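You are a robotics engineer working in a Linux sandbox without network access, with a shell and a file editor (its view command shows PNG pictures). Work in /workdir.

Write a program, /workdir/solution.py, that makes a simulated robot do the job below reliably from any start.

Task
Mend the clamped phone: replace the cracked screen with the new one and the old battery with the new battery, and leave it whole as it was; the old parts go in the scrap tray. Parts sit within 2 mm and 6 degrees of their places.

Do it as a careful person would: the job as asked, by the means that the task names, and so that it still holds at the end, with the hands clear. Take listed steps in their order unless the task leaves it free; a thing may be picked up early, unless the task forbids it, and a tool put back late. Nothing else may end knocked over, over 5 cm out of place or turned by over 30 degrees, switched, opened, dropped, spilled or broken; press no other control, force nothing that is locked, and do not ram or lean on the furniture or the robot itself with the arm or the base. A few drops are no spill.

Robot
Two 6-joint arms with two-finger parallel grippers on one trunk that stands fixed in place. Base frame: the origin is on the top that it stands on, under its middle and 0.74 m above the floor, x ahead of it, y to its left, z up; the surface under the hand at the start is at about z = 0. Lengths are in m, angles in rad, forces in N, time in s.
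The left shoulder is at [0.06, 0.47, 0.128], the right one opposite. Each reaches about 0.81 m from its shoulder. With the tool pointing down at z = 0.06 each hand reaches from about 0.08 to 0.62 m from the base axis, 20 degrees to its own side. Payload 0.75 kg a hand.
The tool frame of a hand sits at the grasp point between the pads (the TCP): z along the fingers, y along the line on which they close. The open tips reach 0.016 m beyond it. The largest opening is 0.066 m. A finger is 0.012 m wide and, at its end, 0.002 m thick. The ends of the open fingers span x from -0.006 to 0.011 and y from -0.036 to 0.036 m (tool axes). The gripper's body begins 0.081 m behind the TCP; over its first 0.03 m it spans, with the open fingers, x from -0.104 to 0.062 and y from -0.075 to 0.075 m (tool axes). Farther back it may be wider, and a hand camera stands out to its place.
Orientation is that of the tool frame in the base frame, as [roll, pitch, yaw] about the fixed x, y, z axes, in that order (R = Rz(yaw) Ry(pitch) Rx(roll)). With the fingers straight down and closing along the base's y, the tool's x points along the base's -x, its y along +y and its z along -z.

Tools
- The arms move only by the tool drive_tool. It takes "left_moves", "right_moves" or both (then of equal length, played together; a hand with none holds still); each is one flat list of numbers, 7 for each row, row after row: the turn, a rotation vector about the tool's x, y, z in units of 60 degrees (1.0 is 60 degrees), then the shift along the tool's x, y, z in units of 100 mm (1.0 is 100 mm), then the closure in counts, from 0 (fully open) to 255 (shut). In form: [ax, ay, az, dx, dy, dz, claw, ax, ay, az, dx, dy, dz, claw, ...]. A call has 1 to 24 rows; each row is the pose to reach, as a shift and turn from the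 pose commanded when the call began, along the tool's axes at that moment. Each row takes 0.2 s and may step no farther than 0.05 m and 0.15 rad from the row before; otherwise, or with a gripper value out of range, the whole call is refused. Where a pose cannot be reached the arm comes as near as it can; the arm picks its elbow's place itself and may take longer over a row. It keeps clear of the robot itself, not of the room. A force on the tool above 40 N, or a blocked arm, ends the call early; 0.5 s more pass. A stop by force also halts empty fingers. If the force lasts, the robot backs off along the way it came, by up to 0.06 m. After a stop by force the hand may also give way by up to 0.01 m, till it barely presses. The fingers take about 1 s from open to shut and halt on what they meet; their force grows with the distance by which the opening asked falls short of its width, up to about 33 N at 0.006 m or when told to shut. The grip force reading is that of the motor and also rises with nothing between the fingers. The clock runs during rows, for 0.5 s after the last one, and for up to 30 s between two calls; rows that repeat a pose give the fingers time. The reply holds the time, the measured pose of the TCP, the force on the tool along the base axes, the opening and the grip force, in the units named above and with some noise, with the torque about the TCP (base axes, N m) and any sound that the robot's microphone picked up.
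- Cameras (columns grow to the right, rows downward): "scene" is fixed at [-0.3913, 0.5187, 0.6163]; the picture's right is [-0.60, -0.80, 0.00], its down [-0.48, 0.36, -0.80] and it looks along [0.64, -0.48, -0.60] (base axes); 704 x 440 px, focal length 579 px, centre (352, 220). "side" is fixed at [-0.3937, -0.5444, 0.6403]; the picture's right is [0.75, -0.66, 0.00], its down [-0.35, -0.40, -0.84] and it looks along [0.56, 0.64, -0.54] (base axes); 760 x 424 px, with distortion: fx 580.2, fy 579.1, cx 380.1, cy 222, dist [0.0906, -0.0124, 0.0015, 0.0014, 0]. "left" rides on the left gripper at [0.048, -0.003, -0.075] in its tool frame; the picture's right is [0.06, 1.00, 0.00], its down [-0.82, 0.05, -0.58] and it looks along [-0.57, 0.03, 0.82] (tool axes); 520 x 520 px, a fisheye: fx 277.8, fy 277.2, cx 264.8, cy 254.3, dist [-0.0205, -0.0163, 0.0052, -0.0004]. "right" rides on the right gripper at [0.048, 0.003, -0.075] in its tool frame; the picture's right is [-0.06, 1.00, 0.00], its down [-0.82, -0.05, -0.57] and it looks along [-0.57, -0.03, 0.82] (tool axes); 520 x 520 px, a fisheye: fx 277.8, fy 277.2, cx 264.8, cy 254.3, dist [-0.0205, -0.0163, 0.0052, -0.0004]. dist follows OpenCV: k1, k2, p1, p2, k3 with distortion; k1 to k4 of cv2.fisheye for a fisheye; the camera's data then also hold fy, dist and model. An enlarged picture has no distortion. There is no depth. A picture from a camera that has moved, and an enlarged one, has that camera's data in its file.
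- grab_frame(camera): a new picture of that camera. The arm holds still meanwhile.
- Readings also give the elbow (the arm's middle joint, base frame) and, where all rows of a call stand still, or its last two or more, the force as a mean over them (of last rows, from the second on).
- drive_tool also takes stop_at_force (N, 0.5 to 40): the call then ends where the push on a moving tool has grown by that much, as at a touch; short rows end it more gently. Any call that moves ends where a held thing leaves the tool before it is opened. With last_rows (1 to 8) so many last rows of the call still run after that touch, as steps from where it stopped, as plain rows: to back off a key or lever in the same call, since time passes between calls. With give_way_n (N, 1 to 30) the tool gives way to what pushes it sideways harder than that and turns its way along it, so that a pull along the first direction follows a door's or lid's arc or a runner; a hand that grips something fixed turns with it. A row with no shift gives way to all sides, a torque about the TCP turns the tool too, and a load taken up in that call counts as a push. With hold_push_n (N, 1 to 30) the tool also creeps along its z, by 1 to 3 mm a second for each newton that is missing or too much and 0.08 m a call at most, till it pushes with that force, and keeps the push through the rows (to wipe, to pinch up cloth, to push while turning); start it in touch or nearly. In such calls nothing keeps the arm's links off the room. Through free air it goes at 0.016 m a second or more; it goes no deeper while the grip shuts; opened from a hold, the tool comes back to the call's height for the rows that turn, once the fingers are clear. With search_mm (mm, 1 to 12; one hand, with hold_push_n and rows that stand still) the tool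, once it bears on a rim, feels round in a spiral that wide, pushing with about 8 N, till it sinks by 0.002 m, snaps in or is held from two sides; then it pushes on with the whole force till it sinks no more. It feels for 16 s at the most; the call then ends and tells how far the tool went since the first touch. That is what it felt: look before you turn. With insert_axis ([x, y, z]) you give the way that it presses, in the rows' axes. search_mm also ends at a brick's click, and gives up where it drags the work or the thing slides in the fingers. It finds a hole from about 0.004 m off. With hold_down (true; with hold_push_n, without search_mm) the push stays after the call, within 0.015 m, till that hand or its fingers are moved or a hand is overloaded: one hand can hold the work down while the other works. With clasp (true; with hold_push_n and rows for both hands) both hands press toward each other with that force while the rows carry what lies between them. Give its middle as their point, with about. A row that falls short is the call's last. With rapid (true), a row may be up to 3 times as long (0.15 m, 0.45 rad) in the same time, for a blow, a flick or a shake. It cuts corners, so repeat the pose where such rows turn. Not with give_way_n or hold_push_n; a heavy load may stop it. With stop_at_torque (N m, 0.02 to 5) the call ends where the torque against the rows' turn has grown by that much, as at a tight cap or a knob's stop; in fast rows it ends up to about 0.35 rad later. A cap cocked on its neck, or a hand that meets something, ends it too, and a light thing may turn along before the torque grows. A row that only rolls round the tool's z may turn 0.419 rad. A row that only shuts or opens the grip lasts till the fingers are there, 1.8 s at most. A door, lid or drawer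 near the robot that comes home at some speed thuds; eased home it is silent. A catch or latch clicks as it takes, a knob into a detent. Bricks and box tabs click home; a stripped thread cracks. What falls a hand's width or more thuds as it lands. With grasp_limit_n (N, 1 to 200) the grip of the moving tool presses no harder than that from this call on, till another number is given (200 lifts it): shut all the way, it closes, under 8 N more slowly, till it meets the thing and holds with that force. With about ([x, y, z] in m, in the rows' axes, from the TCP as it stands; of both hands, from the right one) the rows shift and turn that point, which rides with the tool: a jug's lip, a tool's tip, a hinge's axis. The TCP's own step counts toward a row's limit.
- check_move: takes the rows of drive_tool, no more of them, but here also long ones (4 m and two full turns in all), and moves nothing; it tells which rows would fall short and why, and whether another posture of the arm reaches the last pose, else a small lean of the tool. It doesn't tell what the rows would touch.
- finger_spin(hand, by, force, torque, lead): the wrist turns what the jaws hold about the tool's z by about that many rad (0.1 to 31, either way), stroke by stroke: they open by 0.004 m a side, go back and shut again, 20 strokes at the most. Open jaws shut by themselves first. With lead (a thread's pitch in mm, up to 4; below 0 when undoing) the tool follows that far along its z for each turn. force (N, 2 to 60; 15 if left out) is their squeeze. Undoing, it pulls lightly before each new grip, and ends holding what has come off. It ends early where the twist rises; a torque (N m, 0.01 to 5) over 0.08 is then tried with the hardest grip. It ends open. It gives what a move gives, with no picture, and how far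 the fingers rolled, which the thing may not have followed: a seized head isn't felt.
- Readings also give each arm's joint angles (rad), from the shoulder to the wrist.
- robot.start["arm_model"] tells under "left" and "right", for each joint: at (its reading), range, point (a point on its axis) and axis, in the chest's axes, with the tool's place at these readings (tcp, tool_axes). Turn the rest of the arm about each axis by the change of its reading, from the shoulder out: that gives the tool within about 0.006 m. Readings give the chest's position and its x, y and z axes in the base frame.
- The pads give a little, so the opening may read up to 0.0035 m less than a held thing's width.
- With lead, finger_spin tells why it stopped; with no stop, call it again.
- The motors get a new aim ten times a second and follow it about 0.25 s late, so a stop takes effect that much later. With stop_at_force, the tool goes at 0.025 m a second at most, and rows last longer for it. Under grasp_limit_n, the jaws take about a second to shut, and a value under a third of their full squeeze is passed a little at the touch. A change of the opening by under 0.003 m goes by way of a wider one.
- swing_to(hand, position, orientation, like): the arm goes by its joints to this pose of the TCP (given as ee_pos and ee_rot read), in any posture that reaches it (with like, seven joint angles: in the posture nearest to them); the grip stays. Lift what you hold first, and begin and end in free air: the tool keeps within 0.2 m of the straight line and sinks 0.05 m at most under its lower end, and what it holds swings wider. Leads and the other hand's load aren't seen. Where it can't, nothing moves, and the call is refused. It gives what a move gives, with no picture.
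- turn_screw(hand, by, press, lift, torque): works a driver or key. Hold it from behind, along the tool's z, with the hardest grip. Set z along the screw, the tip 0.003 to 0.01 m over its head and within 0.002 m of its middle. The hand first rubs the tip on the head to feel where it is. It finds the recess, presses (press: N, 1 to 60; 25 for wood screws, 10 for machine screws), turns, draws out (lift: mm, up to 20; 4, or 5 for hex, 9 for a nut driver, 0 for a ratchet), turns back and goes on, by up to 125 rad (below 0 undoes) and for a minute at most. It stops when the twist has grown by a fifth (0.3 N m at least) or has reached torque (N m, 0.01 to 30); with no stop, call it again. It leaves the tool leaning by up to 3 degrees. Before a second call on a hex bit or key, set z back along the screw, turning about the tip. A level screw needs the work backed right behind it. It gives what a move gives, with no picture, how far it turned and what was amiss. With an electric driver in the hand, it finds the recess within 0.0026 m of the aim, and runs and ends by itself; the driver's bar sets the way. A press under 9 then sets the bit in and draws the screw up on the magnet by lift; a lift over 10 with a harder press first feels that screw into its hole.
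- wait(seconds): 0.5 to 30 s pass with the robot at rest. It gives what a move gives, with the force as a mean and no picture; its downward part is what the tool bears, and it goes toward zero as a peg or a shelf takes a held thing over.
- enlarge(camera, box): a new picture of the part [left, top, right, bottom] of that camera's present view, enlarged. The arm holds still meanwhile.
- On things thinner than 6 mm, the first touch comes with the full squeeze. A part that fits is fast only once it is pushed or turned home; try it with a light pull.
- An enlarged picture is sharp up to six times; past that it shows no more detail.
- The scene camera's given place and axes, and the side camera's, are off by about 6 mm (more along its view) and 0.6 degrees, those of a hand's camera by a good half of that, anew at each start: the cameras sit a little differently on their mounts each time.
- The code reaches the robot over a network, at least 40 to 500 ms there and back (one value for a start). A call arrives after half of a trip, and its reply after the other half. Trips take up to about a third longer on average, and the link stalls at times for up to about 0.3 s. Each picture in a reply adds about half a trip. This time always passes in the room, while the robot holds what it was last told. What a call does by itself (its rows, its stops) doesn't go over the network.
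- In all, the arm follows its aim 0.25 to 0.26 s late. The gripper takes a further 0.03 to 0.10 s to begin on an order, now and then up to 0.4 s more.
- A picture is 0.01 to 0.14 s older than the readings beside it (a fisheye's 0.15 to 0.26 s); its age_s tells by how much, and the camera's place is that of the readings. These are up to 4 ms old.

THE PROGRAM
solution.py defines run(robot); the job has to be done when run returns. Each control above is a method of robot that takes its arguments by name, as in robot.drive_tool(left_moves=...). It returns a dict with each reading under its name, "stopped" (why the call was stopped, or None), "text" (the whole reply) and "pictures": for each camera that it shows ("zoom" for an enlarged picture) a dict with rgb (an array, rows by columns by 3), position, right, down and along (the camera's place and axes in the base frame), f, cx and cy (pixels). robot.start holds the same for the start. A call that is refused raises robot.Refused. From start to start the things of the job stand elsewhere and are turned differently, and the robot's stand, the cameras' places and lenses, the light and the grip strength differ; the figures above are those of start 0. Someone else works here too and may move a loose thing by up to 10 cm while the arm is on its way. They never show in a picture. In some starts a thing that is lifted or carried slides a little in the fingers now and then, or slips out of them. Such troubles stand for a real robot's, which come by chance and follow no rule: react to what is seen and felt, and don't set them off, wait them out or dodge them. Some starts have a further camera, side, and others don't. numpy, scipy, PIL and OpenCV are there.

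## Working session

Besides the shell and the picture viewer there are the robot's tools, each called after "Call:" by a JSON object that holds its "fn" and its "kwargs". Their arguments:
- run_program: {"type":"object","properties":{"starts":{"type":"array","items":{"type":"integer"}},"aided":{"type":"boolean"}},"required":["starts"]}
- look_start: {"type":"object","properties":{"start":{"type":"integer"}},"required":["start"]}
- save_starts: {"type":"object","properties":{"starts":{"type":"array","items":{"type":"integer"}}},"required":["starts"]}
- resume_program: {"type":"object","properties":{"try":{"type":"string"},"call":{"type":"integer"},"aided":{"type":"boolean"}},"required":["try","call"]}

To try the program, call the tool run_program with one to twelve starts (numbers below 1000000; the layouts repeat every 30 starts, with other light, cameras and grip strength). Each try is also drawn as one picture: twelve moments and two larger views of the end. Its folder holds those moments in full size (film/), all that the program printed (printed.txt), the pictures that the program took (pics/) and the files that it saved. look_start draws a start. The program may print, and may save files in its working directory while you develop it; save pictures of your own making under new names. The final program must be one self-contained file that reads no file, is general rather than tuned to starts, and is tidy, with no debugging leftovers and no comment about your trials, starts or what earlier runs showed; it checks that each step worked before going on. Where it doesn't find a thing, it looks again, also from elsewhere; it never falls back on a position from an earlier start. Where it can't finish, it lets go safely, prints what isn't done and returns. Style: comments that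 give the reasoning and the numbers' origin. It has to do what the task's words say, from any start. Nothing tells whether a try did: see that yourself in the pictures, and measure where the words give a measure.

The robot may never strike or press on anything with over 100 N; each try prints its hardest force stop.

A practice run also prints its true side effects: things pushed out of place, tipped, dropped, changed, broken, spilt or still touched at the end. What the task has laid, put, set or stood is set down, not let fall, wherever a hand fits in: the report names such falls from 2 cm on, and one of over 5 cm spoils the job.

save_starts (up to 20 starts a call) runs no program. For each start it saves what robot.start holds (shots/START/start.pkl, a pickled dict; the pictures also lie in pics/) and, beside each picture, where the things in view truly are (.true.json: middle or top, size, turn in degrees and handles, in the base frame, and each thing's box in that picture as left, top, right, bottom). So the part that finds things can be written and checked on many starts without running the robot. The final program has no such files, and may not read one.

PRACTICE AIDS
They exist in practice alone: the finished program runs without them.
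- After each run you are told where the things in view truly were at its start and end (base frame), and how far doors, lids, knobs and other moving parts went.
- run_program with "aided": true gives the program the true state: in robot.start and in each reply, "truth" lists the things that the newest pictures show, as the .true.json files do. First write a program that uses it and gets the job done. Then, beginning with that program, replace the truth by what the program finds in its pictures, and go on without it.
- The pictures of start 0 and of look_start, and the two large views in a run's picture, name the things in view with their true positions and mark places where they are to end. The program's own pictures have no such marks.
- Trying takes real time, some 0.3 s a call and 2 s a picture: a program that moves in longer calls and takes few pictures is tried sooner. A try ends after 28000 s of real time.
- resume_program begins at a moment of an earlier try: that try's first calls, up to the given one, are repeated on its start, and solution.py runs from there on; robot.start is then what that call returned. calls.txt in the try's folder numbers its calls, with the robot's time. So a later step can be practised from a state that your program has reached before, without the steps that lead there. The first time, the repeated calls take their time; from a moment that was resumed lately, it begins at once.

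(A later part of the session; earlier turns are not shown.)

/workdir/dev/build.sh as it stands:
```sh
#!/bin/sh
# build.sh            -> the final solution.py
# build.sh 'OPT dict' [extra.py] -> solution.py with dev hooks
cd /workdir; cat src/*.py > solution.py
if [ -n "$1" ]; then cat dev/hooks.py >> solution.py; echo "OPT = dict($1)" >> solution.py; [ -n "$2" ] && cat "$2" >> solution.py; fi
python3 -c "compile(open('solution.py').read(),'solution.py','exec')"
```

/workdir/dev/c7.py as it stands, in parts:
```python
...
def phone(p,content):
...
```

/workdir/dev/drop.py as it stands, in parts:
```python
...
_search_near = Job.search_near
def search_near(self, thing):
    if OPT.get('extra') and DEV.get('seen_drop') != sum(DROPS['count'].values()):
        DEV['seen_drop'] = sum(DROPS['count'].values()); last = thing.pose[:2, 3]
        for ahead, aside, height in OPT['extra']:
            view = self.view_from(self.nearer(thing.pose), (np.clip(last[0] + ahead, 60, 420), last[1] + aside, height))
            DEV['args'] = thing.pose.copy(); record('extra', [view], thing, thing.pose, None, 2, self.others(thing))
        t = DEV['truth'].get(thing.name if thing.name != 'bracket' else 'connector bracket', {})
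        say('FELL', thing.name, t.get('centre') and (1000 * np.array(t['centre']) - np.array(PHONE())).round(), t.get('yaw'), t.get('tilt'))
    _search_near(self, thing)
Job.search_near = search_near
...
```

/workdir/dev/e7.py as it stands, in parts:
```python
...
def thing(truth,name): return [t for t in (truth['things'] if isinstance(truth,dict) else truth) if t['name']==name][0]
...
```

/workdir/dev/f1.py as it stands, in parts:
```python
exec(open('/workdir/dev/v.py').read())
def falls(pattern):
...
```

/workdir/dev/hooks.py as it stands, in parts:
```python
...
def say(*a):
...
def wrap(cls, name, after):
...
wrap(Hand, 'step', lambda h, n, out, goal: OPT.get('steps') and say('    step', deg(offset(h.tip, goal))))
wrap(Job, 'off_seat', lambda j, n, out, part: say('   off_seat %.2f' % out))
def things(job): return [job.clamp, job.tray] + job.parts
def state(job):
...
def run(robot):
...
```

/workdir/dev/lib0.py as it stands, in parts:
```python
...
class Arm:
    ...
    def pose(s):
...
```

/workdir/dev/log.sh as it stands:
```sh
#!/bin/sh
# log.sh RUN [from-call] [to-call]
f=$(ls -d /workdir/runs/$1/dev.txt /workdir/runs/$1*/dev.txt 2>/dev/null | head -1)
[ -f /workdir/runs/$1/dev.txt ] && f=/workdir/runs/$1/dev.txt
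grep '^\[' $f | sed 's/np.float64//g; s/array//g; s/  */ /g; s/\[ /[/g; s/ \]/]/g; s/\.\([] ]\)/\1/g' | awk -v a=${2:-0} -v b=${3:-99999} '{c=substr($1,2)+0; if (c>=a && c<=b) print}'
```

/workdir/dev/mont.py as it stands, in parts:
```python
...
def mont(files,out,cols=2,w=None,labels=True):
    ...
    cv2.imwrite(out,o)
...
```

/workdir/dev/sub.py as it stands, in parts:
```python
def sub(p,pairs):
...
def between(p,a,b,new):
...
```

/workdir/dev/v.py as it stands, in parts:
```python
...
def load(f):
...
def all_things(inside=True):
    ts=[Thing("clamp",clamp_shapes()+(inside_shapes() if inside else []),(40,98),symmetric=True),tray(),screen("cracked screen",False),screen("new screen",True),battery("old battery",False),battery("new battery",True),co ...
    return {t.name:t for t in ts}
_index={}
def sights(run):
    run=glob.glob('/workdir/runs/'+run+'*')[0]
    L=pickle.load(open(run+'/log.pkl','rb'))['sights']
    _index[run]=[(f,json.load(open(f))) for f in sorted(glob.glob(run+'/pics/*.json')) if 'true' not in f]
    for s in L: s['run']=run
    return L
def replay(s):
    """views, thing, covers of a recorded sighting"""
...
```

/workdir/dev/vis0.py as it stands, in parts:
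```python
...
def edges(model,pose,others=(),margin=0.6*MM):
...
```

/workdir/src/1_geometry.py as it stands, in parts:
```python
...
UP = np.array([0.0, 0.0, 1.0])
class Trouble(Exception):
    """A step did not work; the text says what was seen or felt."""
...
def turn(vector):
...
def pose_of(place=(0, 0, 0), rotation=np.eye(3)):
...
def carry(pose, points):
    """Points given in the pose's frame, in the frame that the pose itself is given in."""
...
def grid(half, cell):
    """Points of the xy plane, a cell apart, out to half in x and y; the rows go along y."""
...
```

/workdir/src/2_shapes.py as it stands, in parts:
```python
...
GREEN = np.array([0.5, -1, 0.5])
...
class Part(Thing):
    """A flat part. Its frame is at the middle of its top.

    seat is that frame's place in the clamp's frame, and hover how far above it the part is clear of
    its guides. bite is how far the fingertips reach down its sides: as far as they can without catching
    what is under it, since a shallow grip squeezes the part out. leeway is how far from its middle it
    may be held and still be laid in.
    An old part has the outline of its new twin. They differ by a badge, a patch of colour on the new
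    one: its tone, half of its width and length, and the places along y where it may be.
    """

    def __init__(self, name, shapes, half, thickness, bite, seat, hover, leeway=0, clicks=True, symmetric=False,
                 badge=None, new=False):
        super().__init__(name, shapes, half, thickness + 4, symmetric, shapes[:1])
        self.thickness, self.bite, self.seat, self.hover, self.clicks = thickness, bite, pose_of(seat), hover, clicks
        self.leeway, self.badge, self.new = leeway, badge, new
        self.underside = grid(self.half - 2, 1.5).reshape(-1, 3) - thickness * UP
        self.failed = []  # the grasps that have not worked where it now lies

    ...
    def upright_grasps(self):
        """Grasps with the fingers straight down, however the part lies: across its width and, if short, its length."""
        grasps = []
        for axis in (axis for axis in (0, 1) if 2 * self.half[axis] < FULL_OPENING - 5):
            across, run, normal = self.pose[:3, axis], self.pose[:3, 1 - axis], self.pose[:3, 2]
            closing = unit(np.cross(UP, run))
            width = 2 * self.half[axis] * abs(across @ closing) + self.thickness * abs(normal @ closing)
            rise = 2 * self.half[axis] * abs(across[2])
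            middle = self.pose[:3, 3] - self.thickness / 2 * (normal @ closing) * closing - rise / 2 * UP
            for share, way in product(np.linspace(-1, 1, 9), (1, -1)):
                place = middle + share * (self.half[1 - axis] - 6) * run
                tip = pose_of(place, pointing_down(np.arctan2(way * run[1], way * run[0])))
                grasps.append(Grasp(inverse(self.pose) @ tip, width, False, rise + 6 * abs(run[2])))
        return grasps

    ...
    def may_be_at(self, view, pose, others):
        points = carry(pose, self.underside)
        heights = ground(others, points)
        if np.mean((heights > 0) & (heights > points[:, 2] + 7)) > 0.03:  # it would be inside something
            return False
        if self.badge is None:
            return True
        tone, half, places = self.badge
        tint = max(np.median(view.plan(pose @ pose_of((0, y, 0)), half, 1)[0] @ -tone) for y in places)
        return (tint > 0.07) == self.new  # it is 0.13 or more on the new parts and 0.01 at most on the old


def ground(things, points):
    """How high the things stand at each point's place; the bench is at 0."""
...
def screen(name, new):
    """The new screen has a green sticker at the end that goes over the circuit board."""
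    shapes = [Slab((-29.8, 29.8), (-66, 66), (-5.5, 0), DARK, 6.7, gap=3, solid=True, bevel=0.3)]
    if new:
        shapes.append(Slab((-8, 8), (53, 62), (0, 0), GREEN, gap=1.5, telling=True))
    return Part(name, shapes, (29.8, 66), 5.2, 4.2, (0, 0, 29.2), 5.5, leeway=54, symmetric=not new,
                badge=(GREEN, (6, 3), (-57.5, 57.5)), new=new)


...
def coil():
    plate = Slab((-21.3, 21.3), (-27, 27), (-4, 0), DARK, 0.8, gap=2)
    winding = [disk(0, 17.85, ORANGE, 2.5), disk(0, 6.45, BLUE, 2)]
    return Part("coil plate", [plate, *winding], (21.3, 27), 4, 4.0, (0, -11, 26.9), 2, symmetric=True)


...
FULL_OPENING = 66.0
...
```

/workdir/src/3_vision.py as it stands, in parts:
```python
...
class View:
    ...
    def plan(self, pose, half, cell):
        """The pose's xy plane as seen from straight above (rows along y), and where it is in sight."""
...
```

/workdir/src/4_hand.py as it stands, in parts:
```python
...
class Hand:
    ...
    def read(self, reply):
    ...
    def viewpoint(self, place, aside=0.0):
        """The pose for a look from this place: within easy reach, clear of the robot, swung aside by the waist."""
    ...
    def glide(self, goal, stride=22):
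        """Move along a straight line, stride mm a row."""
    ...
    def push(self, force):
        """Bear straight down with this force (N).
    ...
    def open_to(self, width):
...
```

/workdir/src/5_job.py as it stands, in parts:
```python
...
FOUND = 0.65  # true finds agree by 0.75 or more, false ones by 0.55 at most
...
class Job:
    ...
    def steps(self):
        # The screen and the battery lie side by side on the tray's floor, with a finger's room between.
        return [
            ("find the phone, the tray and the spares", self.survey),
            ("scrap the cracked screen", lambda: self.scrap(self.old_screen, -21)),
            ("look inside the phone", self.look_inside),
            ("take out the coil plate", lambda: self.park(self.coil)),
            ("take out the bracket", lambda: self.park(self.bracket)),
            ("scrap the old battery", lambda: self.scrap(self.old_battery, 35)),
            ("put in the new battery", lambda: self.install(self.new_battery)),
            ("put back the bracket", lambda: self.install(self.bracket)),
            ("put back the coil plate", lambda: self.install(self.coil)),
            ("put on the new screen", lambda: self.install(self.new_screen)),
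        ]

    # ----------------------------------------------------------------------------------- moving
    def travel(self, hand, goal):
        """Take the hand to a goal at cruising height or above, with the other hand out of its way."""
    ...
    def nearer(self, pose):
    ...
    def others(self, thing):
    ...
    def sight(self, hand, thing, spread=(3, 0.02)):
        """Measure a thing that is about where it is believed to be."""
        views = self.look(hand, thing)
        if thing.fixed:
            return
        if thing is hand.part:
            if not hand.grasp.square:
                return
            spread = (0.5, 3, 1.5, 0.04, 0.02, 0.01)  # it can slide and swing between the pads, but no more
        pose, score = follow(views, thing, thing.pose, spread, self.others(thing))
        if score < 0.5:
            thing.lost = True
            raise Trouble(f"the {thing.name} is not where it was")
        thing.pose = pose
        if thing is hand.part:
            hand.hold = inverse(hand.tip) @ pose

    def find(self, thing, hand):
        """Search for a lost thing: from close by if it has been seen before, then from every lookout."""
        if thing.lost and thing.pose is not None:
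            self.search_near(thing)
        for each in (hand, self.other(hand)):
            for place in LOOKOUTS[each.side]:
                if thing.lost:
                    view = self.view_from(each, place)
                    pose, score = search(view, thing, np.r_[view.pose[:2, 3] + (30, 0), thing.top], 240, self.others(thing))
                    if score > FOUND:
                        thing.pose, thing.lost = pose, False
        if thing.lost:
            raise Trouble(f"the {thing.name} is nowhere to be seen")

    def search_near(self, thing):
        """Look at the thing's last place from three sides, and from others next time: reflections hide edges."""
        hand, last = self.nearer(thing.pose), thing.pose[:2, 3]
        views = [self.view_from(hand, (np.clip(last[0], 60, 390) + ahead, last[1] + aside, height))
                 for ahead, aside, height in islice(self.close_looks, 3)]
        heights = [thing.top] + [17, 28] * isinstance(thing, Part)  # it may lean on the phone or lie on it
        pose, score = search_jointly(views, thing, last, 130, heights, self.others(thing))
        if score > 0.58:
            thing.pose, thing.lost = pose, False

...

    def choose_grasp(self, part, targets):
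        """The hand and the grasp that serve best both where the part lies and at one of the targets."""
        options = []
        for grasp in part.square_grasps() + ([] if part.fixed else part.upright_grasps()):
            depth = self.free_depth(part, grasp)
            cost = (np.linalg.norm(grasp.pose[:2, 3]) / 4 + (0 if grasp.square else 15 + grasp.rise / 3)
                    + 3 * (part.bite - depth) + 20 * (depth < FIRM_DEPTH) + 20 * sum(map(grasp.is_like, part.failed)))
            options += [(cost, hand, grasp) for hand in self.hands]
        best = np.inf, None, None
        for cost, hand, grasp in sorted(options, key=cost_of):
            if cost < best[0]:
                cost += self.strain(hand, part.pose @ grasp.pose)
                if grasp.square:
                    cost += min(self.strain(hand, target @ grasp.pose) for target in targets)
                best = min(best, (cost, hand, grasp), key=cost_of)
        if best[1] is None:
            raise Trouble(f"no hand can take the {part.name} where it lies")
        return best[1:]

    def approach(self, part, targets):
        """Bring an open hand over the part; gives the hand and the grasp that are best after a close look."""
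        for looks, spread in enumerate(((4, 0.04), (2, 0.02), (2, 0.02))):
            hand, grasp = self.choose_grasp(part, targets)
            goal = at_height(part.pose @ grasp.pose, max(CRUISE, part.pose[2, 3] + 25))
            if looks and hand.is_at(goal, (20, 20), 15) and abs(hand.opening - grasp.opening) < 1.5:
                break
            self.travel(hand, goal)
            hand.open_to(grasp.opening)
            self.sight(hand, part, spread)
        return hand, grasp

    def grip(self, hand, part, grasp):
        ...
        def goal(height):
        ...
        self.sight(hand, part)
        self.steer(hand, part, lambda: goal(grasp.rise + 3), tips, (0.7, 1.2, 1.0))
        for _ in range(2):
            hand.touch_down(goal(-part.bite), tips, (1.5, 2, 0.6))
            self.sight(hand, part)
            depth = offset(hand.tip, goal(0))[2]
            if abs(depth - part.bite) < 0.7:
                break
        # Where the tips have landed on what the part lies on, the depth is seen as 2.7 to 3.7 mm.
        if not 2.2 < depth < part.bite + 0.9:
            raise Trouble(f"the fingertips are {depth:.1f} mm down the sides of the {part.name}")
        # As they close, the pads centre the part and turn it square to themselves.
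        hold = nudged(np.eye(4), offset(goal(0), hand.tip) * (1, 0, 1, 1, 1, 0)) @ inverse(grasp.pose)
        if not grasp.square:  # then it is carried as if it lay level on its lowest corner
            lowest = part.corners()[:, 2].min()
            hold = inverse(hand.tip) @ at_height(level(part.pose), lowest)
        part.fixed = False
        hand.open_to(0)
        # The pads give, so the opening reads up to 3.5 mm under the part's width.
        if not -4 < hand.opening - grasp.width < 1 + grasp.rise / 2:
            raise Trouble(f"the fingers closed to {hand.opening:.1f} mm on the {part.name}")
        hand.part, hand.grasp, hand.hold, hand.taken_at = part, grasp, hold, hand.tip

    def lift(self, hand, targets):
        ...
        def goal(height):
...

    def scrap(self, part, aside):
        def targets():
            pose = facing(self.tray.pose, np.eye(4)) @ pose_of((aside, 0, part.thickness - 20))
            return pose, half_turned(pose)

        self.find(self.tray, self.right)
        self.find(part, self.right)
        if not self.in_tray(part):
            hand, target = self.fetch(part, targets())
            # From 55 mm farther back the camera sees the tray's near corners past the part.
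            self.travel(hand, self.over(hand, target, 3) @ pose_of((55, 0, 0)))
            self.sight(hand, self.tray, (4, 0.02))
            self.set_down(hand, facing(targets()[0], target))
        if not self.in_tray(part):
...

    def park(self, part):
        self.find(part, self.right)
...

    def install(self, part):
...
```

View /workdir/runs/041_start27/film.png

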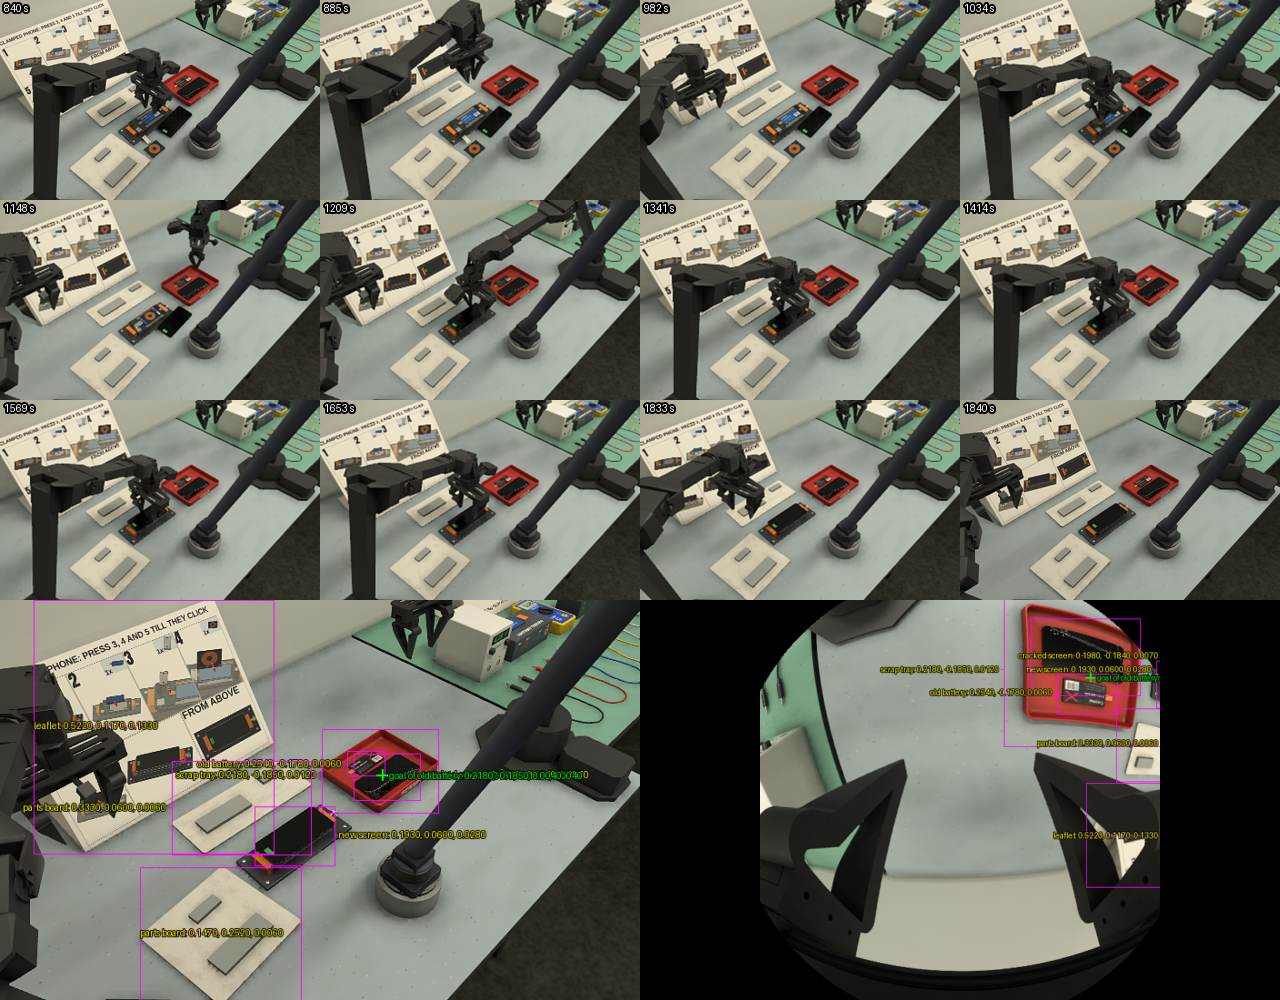

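View /tmp/m.png

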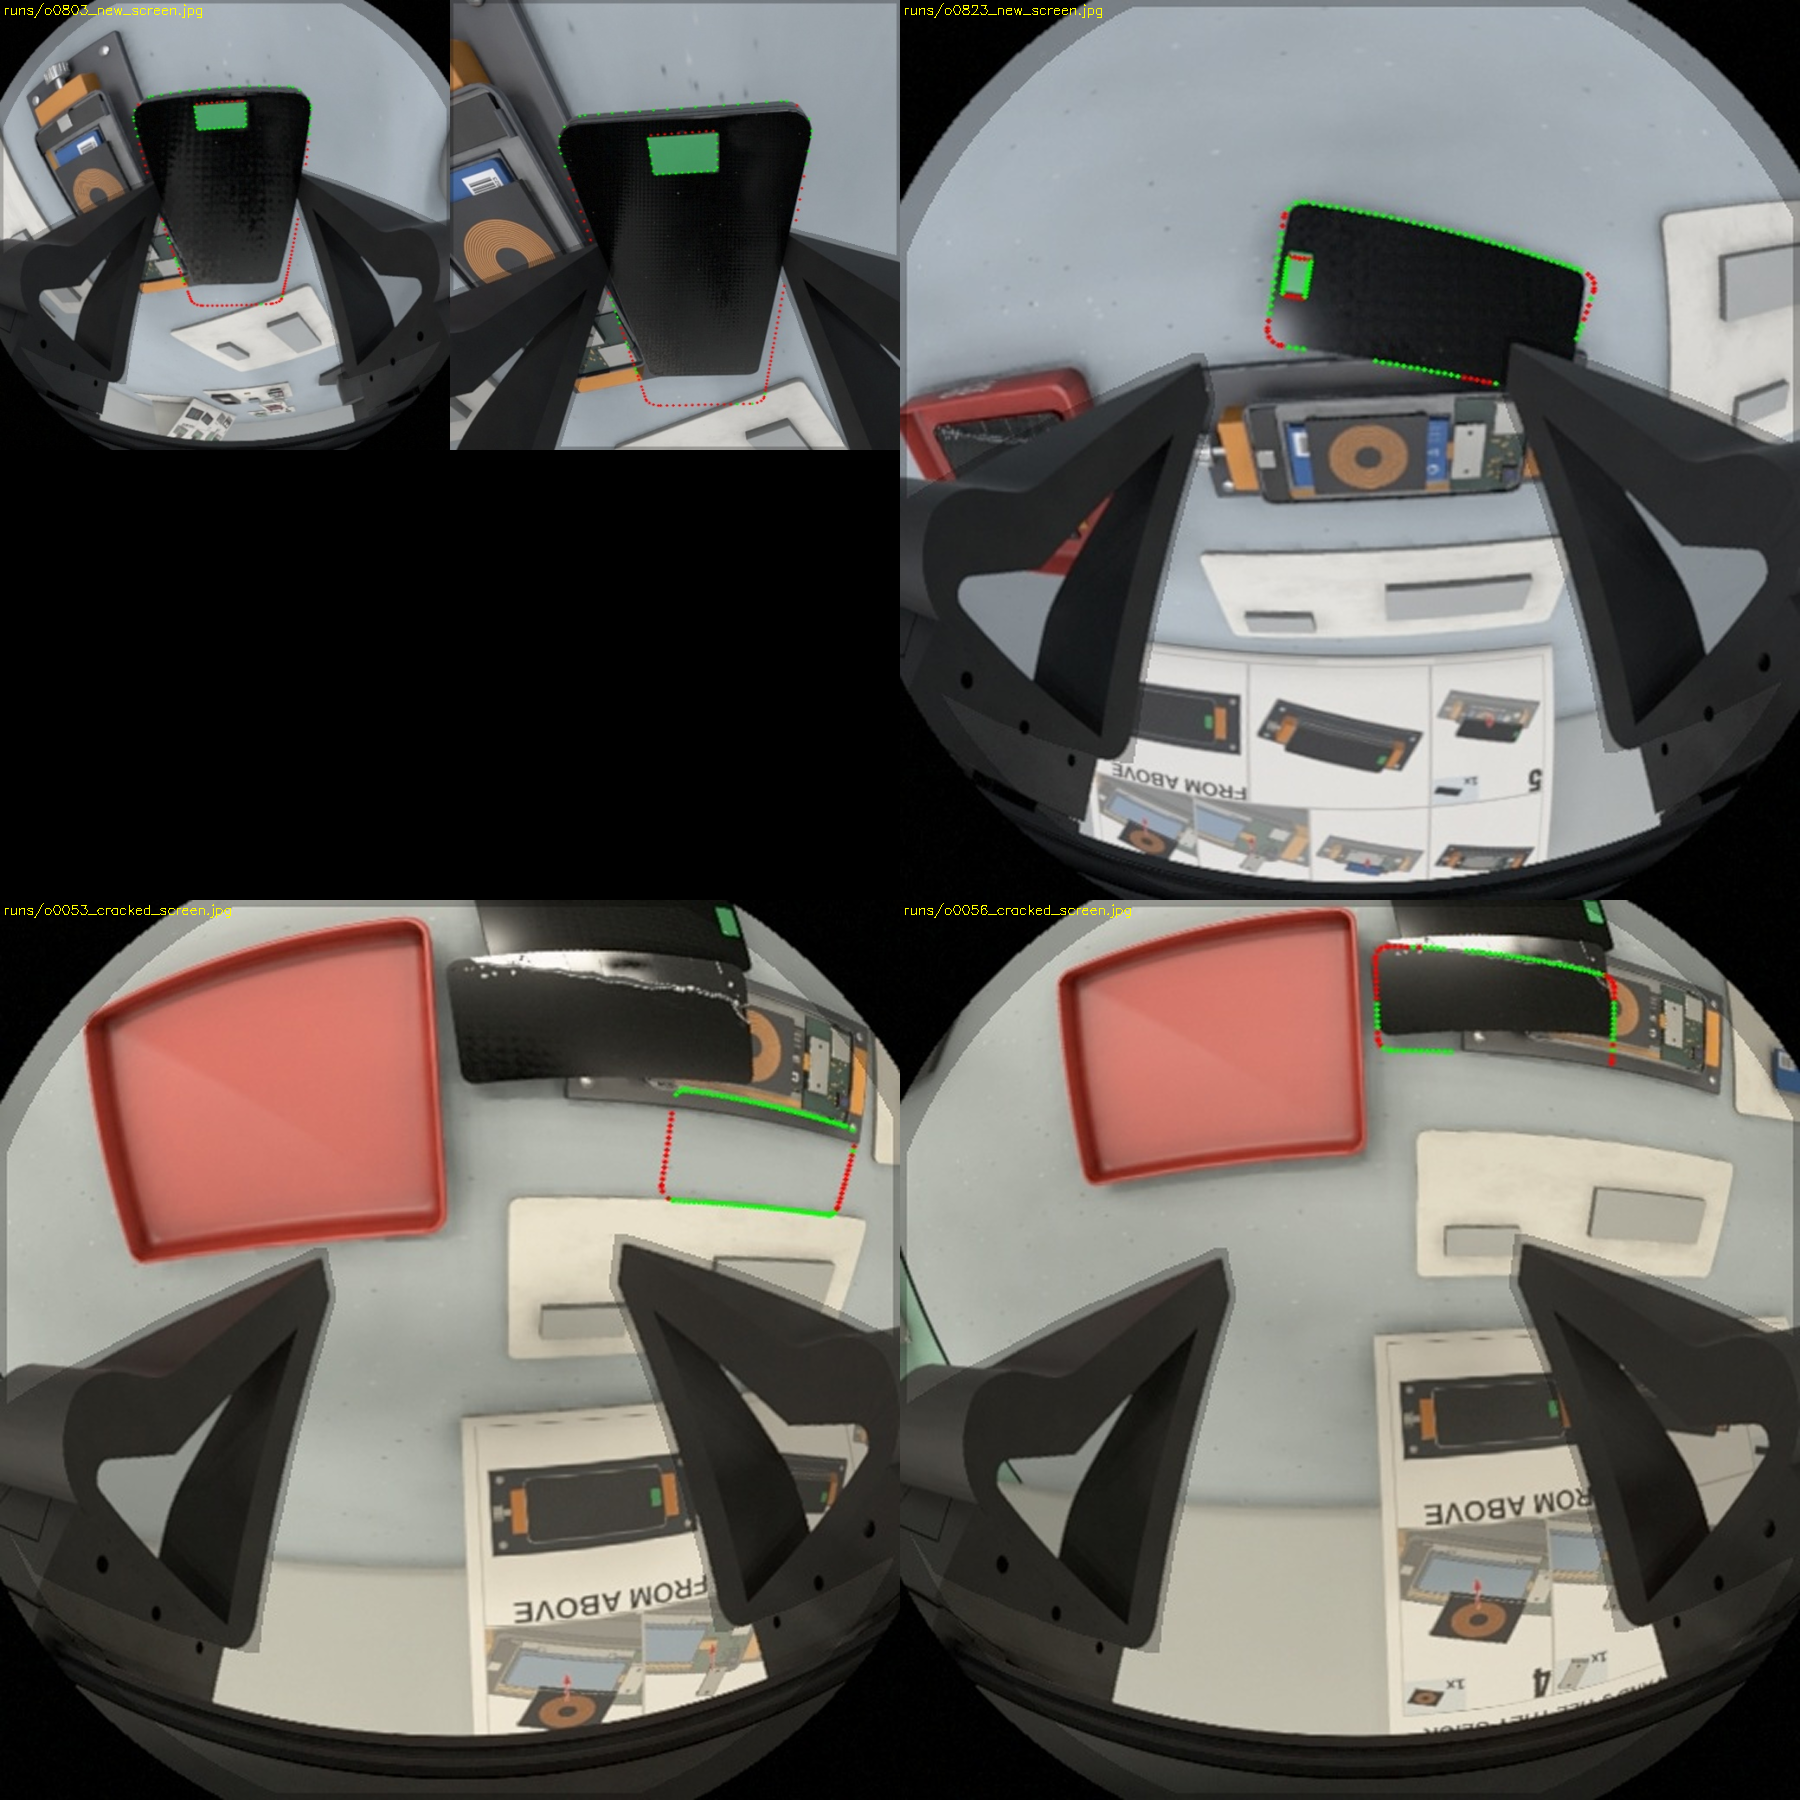

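```bash
cd /workdir; dev/log.sh 042_start14 858 920 | grep -v 'glide\|errors\|follow clamp' | cut -c1-170; python3 - <<'E'
exec(open('/workdir/dev/v.py').read())
fs=[]
S=sights('042_start14')
for c in (785,797):
    s=[s for s in S if s['call']==c][-1]; v,_,_=replay(s); fs+=[v[-1].file+'.png']
cs=sorted({s['call'] for s in S if 860<s['call']<900})
for c in cs[:7]:
    s=[s for s in S if s['call']==c][-1]; v,_,_=replay(s); fs+=[v[0].file+'.png']
import subprocess; subprocess.run(['python3','dev/mont.py','/tmp/m.png','3','520']+fs); print(cs)
E
```

```text
[858 1422.5] follow new screen 0.89 moved [-0.08 -0.08 -0.03] [-0 -0.3 0.1] in clamp [-70.86 21.37 15.9] [-35.5 3.9 162]
[858 1422.5] grasp new screen right UPRIGHT at [4 30] width 56.3 rise 24.9 depth 3.3
[862 1428.1] follow new screen 0.93 moved [-0.02 0.03 0.02] [-0.1 -0.1 -0.1] in clamp [-70.86 21.34 15.93] [-35.3 3.8 161.9]
[863 1431.3] settle right 1 [-0.11 -0.2 -0.42] [-0 -0 0]
[866 1432.6] follow new screen 0.93 moved [-0.05 -0.07 -0.02] [0.1 -0.1 0.1] in clamp [-70.79 21.39 15.93] [-35.1 4 162.1]
[869 1439.2] touch right 3 [0.15 0.11 -0.93] [0 -0 0]
[871 1440.5] follow new screen 0.83 moved [-0.6 0.09 0.65] [0.4 -0.3 -0.1] in clamp [-70.54 21.23 16.77] [-34.6 4.5 162]
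[872 1443.1] open right 0 -> 4.1 33.0
[872 1443.1] !!!! TROUBLE the fingers closed to 4.1 mm on the new screen
[874 1445.6] open right 10.100000000000001 -> 9.9 0.1
[876 1450.3] open right 66.0 -> 65.7 0.0
[878 1452.6] open left 66.0 -> 65.8 0.1
[878 1452.6] ==== STEP 9 put on the new screen
[878 1452.6] grasp new screen right square at [0 0] width 59.6 rise 0.0 depth 2.1
[880 1457.6] open right 65.6 -> 65.7 0.0
[883 1458.9] follow new screen 0.13 moved [-3.64 -0.58 0.14] [-0.2 0.6 -0.1] in clamp [-67.24 20.97 18.39] [-35.5 4.3 161.8]
[883 1458.9] !!!! TROUBLE the new screen is not where it was
[885 1462.7] open right 66.0 -> 65.7 0.0
[887 1465.0] open left 66.0 -> 65.8 0.1
[887 1465.0] ==== STEP 9 put on the new screen
[900 1486.8] search new screen 0.00 None [0.194, -0.012, 0.003]
[900 1486.8] search new screen 0.00 None [0.194, -0.012, 0.003]
[900 1486.8] search new screen 0.00 None [0.194, -0.012, 0.003]
[900 1486.8] search new screen 0.00 None [0.194, -0.012, 0.003]
[900 1486.8] search new screen 0.00 None [0.194, -0.012, 0.003]
[900 1486.8] search new screen 0.00 None [0.194, -0.012, 0.003]
[900 1486.8] search new screen 0.00 None [0.194, -0.012, 0.003]
[900 1486.8] search new screen 0.00 None [0.194, -0.012, 0.003]
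[900 1486.8] search new screen 0.00 None [0.194, -0.012, 0.003]
[900 1486.8] JOINT new screen 0.00 None [[0.194, -0.012, 0.003], 78.0, 180]
[904 1512.1] search new screen 0.26 (([219.7, 450.5, 10.2]), (-62.2), (1.2)) [0.194, -0.012, 0.003]
[907 1518.6] search new screen 0.37 (([311.4, 429.6, 11.9]), (33.7), (0.9)) [0.194, -0.012, 0.003]
[912 1528.3] search new screen 0.00 None [0.194, -0.012, 0.003]
[915 1536.3] search new screen 0.00 None [0.194, -0.012, 0.003]
[918 1543.3] search new screen 0.00 None [0.194, -0.012, 0.003]
[862, 866, 871, 883, 892, 895]
```

View /tmp/m.png

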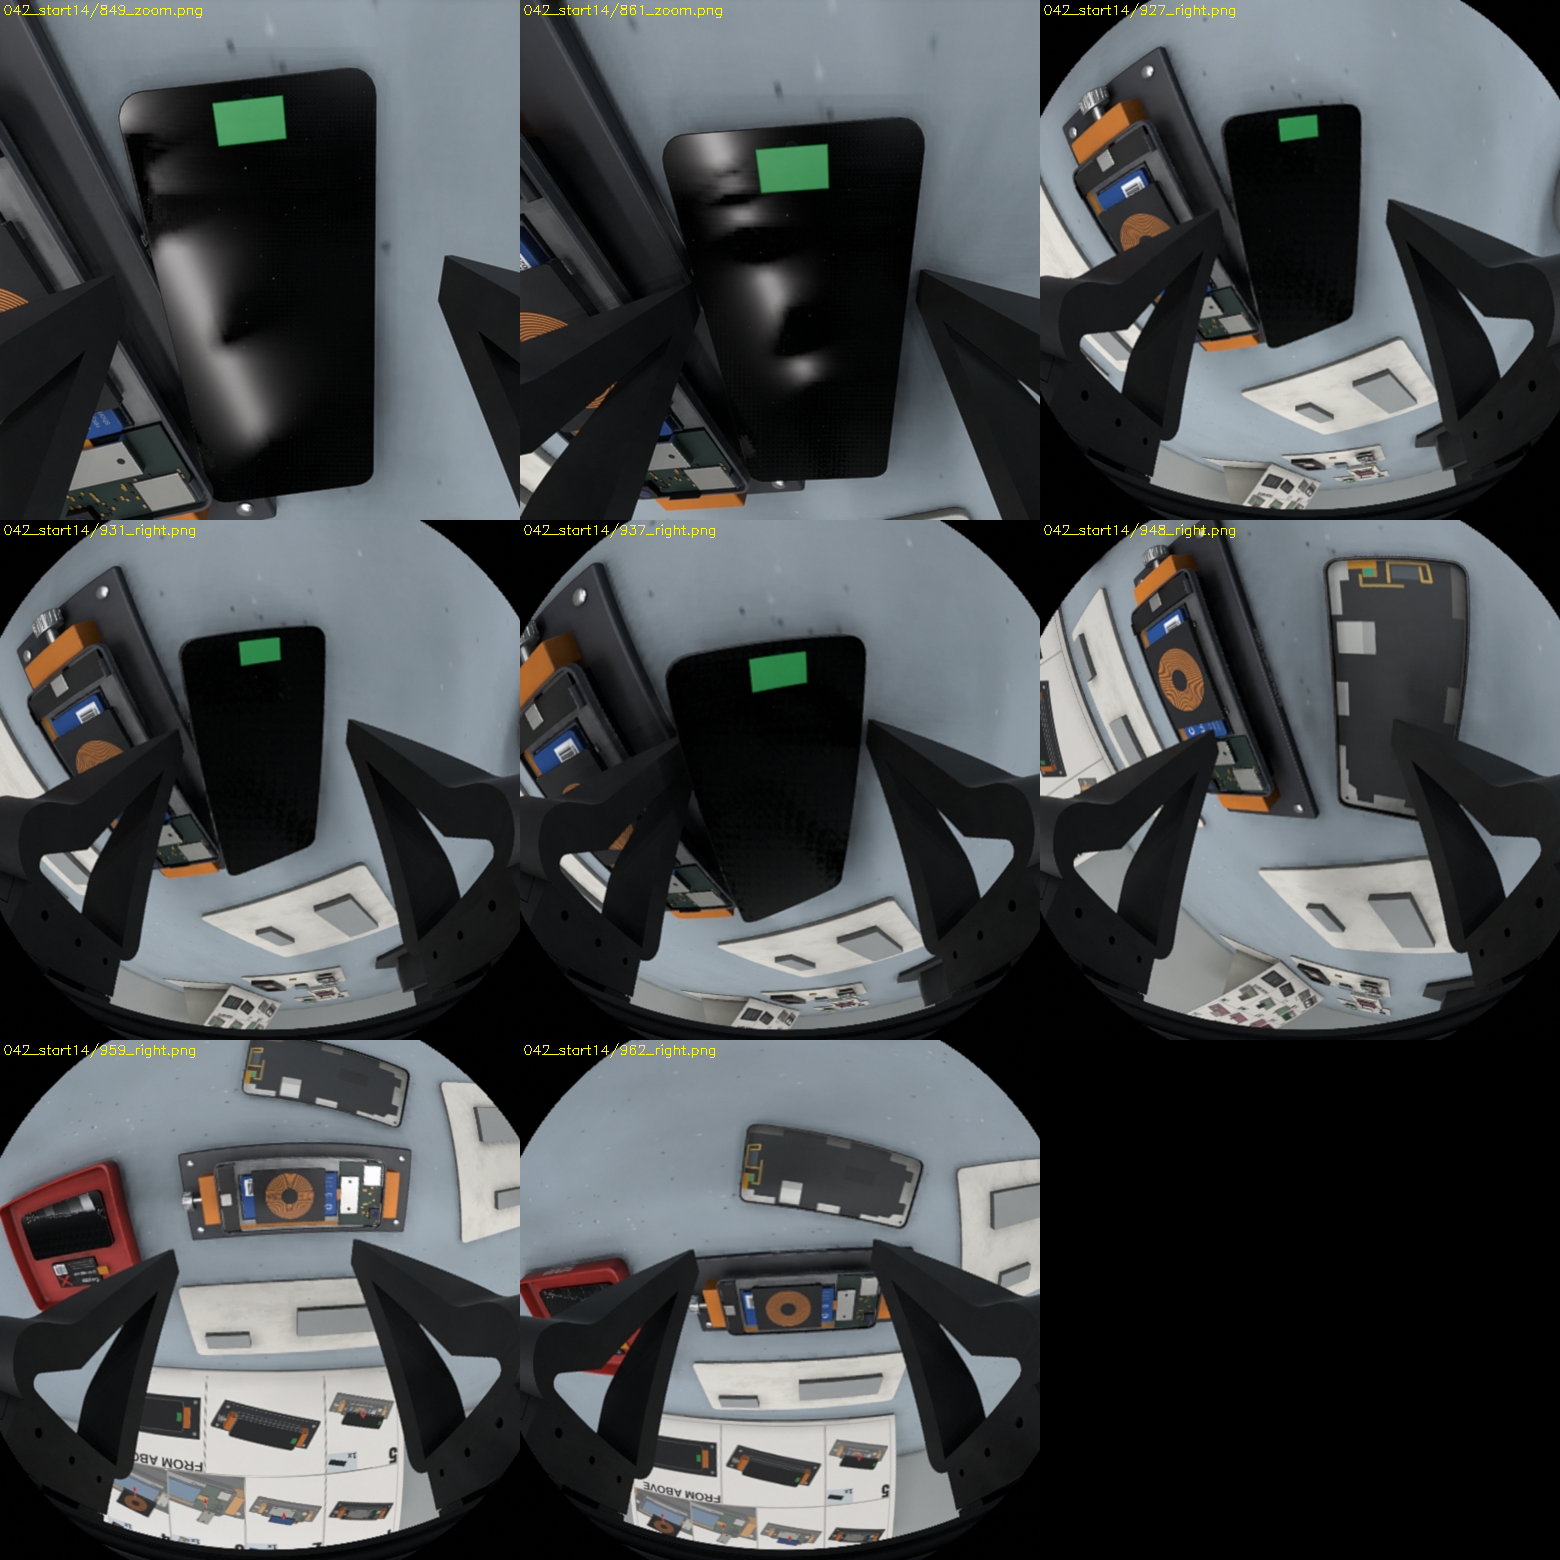

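```bash
cd /workdir; cp -r src dev/src_044; cat > /tmp/j3.py <<'E'
exec(open('/workdir/dev/v.py').read())
import random
out={}
for run in sorted(glob.glob('/workdir/runs/03[0-2]_*')+glob.glob('/workdir/runs/04[23]_*')):
    name=run.split('/')[-1]
    try: run_=run; L=pickle.load(open(run+'/log.pkl','rb'))['sights']
    except Exception: continue
    _index[run]=[(f,json.load(open(f))) for f in sorted(glob.glob(run+'/pics/*.json')) if 'true' not in f]
    L=[s for s in L if s['pose'] is not None and s['score']>0.5 and s['name'] in('cracked screen','new screen','old battery','coil plate') and 'keys' in s]
    random.seed(1); L=[s for s in L if s['kind']=='search' or random.random()<0.15]
    for s in L:
        s['run']=run
        try: views,thing,covers=replay(s)
        except Exception as e: continue
        v=views[0]; p,seen=v.plan(s['pose'],thing.half-2,2)
        if seen.sum()<20: continue
        g=p[seen].mean(axis=1); ref=np.median(v.soft[v.clear>0].mean(axis=1))
        t=s['truth']; ok=None if not t else np.linalg.norm(1000*np.array(t['centre'][:2])-s['pose'][:2,3])<25
        out.setdefault((s['name'],'follow' if s['kind']=='follow' else ok),[]).append((np.percentile(g,20),np.percentile(g,20)/ref,ref))
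for k,v in sorted(out.items(),key=str):
    v=np.array(v); print(k,len(v),'abs',np.percentile(v[:,0],[0,10,50,90,100]),'rel',np.percentile(v[:,1],[0,10,50,90,100]),'ref',np.percentile(v[:,2],[0,50,100]))
E
timeout 560 python3 /tmp/j3.py
```

```text
('coil plate', 'follow') 56 abs [0.11 0.13 0.16 0.23 0.31] rel [0.23 0.26 0.32 0.43 0.51] ref [0.36 0.51 0.77]
('coil plate', np.True_) 62 abs [0.2  0.21 0.28 0.33 0.38] rel [0.3  0.35 0.43 0.51 0.57] ref [0.53 0.61 0.76]
('cracked screen', 'follow') 21 abs [0.01 0.01 0.01 0.02 0.04] rel [0.02 0.02 0.03 0.04 0.11] ref [0.28 0.48 0.68]
('cracked screen', np.False_) 9 abs [0.03 0.03 0.07 0.25 0.47] rel [0.06 0.07 0.16 0.51 0.98] ref [0.42 0.48 0.64]
('cracked screen', np.True_) 44 abs [0.01 0.02 0.03 0.06 0.07] rel [0.03 0.04 0.07 0.09 0.13] ref [0.42 0.5  0.75]
('new screen', 'follow') 29 abs [0.01 0.01 0.02 0.04 0.04] rel [0.02 0.03 0.04 0.07 0.07] ref [0.3  0.47 0.67]
('new screen', np.False_) 2 abs [0.18 0.19 0.24 0.28 0.29] rel [0.29 0.3  0.34 0.38 0.39] ref [0.64 0.7  0.75]
('new screen', np.True_) 22 abs [0.02 0.04 0.06 0.09 0.09] rel [0.04 0.06 0.1  0.13 0.16] ref [0.53 0.63 0.7 ]
('old battery', 'follow') 23 abs [0.08 0.1  0.15 0.2  0.25] rel [0.18 0.22 0.4  0.48 0.53] ref [0.28 0.39 0.56]
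('old battery', np.False_) 1 abs [0.23 0.23 0.23 0.23 0.23] rel [0.4 0.4 0.4 0.4 0.4] ref [0.56 0.56 0.56]
('old battery', np.True_) 25 abs [0.18 0.18 0.2  0.23 0.24] rel [0.32 0.34 0.39 0.44 0.47] ref [0.44 0.5  0.63]
```

```bash
cd /workdir; python3 - <<'E'
exec(open('/workdir/dev/sub.py').read())
sub('src/2_shapes.py',[
("""    one: its tone, half of its width and length, and the places along y where it may be.
""","""    one: its tone, half of its width and length, and the places along y where it may be. At least a
    fifth of the part's face is darker than shade (1 is white), whatever it mirrors.
"""),
("badge=None, new=False):","badge=None, new=False, shade=1.0):"),
("self.leeway, self.badge, self.new = leeway, badge, new","self.leeway, self.badge, self.new, self.shade = leeway, badge, new, shade"),
("""        if self.badge is None:
            return True
""","""        if np.percentile(view.plan(pose, self.half - 2, 2)[0].mean(axis=2), 20) > self.shade:
            return False
        if self.badge is None:
            return True
"""),
("badge=(GREEN, (6, 3), (-57.5, 57.5)), new=new)","badge=(GREEN, (6, 3), (-57.5, 57.5)), new=new, shade=0.15)"),
('''        """Grasps with the fingers straight down, however the part lies: across its width and, if short, its length."""
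        grasps = []
        for axis in (axis for axis in (0, 1) if 2 * self.half[axis] < FULL_OPENING - 5):
            across, run, normal = self.pose[:3, axis], self.pose[:3, 1 - axis], self.pose[:3, 2]
''','''        """Grasps with the fingers straight down: across the part's width and, if that is short, its length.

        Across a slope of over 20 degrees the closing fingers would turn the part on its back.
        """
        grasps = []
        for axis in (0, 1):
            across, run, normal = self.pose[:3, axis], self.pose[:3, 1 - axis], self.pose[:3, 2]
            if 2 * self.half[axis] > FULL_OPENING - 5 or abs(across[2]) > np.sin(np.radians(20)):
                continue
'''),
])
sub('src/5_job.py',[
("""            self.search_near(thing)
        for each""","""            self.search_near(thing, thing.pose)
        for each"""),
("""                    if score > FOUND:
                        thing.pose, thing.lost = pose, False
""","""                    if score > FOUND and thing.pose is None:
                        thing.pose, thing.lost = pose, False
                    elif score > FOUND:
                        self.search_near(thing, pose)  # its last place is given up only for a sure find
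"""),
('''    def search_near(self, thing):
        """Look at the thing's last place from three sides, and from others next time: reflections hide edges."""
        hand, last = self.nearer(thing.pose), thing.pose[:2, 3]
''','''    def search_near(self, thing, pose):
        """Look around a pose from three sides, and from others next time, since reflections hide edges."""
        hand, last = self.nearer(pose), pose[:2, 3]
'''),
("""        if score < 0.5:
            thing.lost = True
            raise""","""        thing.lost = score < 0.5
        if thing.lost:
            raise"""),
("""            self.travel(hand, goal)
            hand.open_to(grasp.opening)
""","""            part.lost = not part.fixed  # till it is seen there
            self.travel(hand, goal)
            hand.open_to(grasp.opening)
"""),
("""        # Where the tips have landed on what the part lies on, the depth is seen as 2.7 to 3.7 mm.
        if not 2.2 < depth < part.bite + 0.9:
            raise Trouble(f"the fingertips are {depth:.1f} mm down the sides of the {part.name}")
""","""        # Where the tips have landed on what the part lies on, the depth is seen as 2.7 to 3.7 mm.
        # A slanting hand lands on one finger, and if it bears down it sinks as that finger closes its 3 mm.
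        gain = np.clip(part.bite - depth, 0, 3 * abs(goal(0)[2, 1]))
        if not 2.2 - gain < depth < part.bite + 0.9:
            raise Trouble(f"the fingertips are {depth:.1f} mm down the sides of the {part.name}")
        if gain > 0.6:
            hand.push(2)
        part.fixed, way_out = False, self.way_out(part)
        hand.open_to(0)
        # The pads give, so the opening reads up to 3.5 mm under the part's width.
        if not -4 < hand.opening - grasp.width < 1 + grasp.rise / 2:
            part.lost = True
            raise Trouble(f"the fingers closed to {hand.opening:.1f} mm on the {part.name}")
"""),
("""        part.fixed = False
        hand.open_to(0)
        # The pads give, so the opening reads up to 3.5 mm under the part's width.
        if not -4 < hand.opening - grasp.width < 1 + grasp.rise / 2:
            raise Trouble(f"the fingers closed to {hand.opening:.1f} mm on the {part.name}")
        hand.part, hand.grasp, hand.hold, hand.taken_at = part, grasp, hold, hand.tip
""","""        hand.part, hand.grasp, hand.hold = part, grasp, hold
        if way_out.any():
            hand.glide(pose_of(way_out + UP) @ hand.tip, stride=2)
        hand.taken_at = hand.tip
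"""),
("""    def choose_grasp(self""",'''    def way_out(self, part):
        """The least shift over the bench that lets the part rise freely; it may lie tucked under the phone."""
        points = carry(part.pose, grid(part.half + 2, 1.5).reshape(-1, 3))
        for reach, angle in product(range(0, 24, 3), np.arange(8) * np.pi / 4):
            shift = turn(angle * UP) @ (reach, 0, 0)
            if part.fixed or np.all(ground(self.others(part), points + shift) < points[:, 2] + 5):
                return shift
        return np.zeros(3)

    def choose_grasp(self'''),
("""            ("put on the new screen", lambda: self.install(self.new_screen)),
""","""            ("put on the new screen", lambda: self.install(self.new_screen)),
            ("see that the old parts are still in the tray", self.check_tray),
"""),
("""        # The screen and the battery lie side by side on the tray's floor, with a finger's room between.
        return [""","""        return ["""),
("self.scrap(self.old_screen, -21)","self.scrap(self.old_screen)"),
("self.scrap(self.old_battery, 35)","self.scrap(self.old_battery)"),
("""    def scrap(self, part, aside):
        def targets():
""","""    def scrap(self, part):
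        def targets():
            aside = -21 if part is self.old_screen else 35  # side by side, with a finger's room between
"""),
("""    def park(self, part):""",'''    def check_tray(self):
        for part in (self.old_screen, self.old_battery):
            self.scrap(part)
            self.travel(self.right, self.right.viewpoint(part.pose[:3, 3] + (30, 0, 70)))
            self.sight(self.right, part, (4, 0.04))

    def park(self, part):'''),
])
sub('dev/drop.py',[("def search_near(self, thing):","def search_near(self, thing, pose):"),("_search_near(self, thing)","_search_near(self, thing, pose)")])
sub('dev/hooks.py',[("wrap(Job, 'off_seat'","wrap(Job, 'way_out', lambda j, n, out, part: out.any() and say('  WAYOUT', out))\nwrap(Job, 'off_seat'")])
E
sed -n '/def grip/,/def lift/p' src/5_job.py; ls runs/042_start14/state*
```

```text
    def grip(self, hand, part, grasp):
        """Lower the open fingers around the part and close them."""
        def goal(height):
            return part.pose @ grasp.pose @ pose_of(-height * UP)

        if self.free_depth(part, grasp) < -4:  # short of that, the way down is clear enough for a gentle try
            part.lost = True
            raise Trouble(f"the fingers have no room beside the {part.name}")
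        if not part.fixed:
            part.failed.append(grasp)  # till it has worked
        tips = grasp.width / 2, 5
        hand.glide(goal(grasp.rise + 8))
        self.sight(hand, part)
        self.steer(hand, part, lambda: goal(grasp.rise + 3), tips, (0.7, 1.2, 1.0))
        for _ in range(2):
            hand.touch_down(goal(-part.bite), tips, (1.5, 2, 0.6))
            self.sight(hand, part)
            depth = offset(hand.tip, goal(0))[2]
            if abs(depth - part.bite) < 0.7:
                break
        # Where the tips have landed on what the part lies on, the depth is seen as 2.7 to 3.7 mm.
        # A slanting hand lands on one finger, and if it bears down it sinks as that finger closes its 3 mm.
        gain = np.clip(part.bite - depth, 0, 3 * abs(goal(0)[2, 1]))
        if not 2.2 - gain < depth < part.bite + 0.9:
            raise Trouble(f"the fingertips are {depth:.1f} mm down the sides of the {part.name}")
        if gain > 0.6:
            hand.push(2)
        part.fixed, way_out = False, self.way_out(part)
        hand.open_to(0)
        # The pads give, so the opening reads up to 3.5 mm under the part's width.
        if not -4 < hand.opening - grasp.width < 1 + grasp.rise / 2:
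            part.lost = True
            raise Trouble(f"the fingers closed to {hand.opening:.1f} mm on the {part.name}")
        # As they close, the pads centre the part and turn it square to themselves.
        hold = nudged(np.eye(4), offset(goal(0), hand.tip) * (1, 0, 1, 1, 1, 0)) @ inverse(grasp.pose)
        if not grasp.square:  # then it is carried as if it lay level on its lowest corner
            lowest = part.corners()[:, 2].min()
            hold = inverse(hand.tip) @ at_height(level(part.pose), lowest)
        hand.part, hand.grasp, hand.hold = part, grasp, hold
        if way_out.any():
            hand.glide(pose_of(way_out + UP) @ hand.tip, stride=2)
        hand.taken_at = hand.tip

    def lift(self, hand, targets):
runs/042_start14/state8_660.pkl
runs/042_start14/state99_1113.pkl
runs/042_start14/state9_1018.pkl
runs/042_start14/state9_1061.pkl
runs/042_start14/state9_780.pkl
runs/042_start14/state9_811.pkl
runs/042_start14/state9_878.pkl
runs/042_start14/state9_887.pkl
runs/042_start14/state9_933.pkl
runs/042_start14/state9_976.pkl
```

```bash
cd /workdir; dev/build.sh "draw=1,draw_below=0.8,auto=['042_start14/state9_780','042_start14/state9_811','030_start27/state1_41']"
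```

```text
(no output)
```

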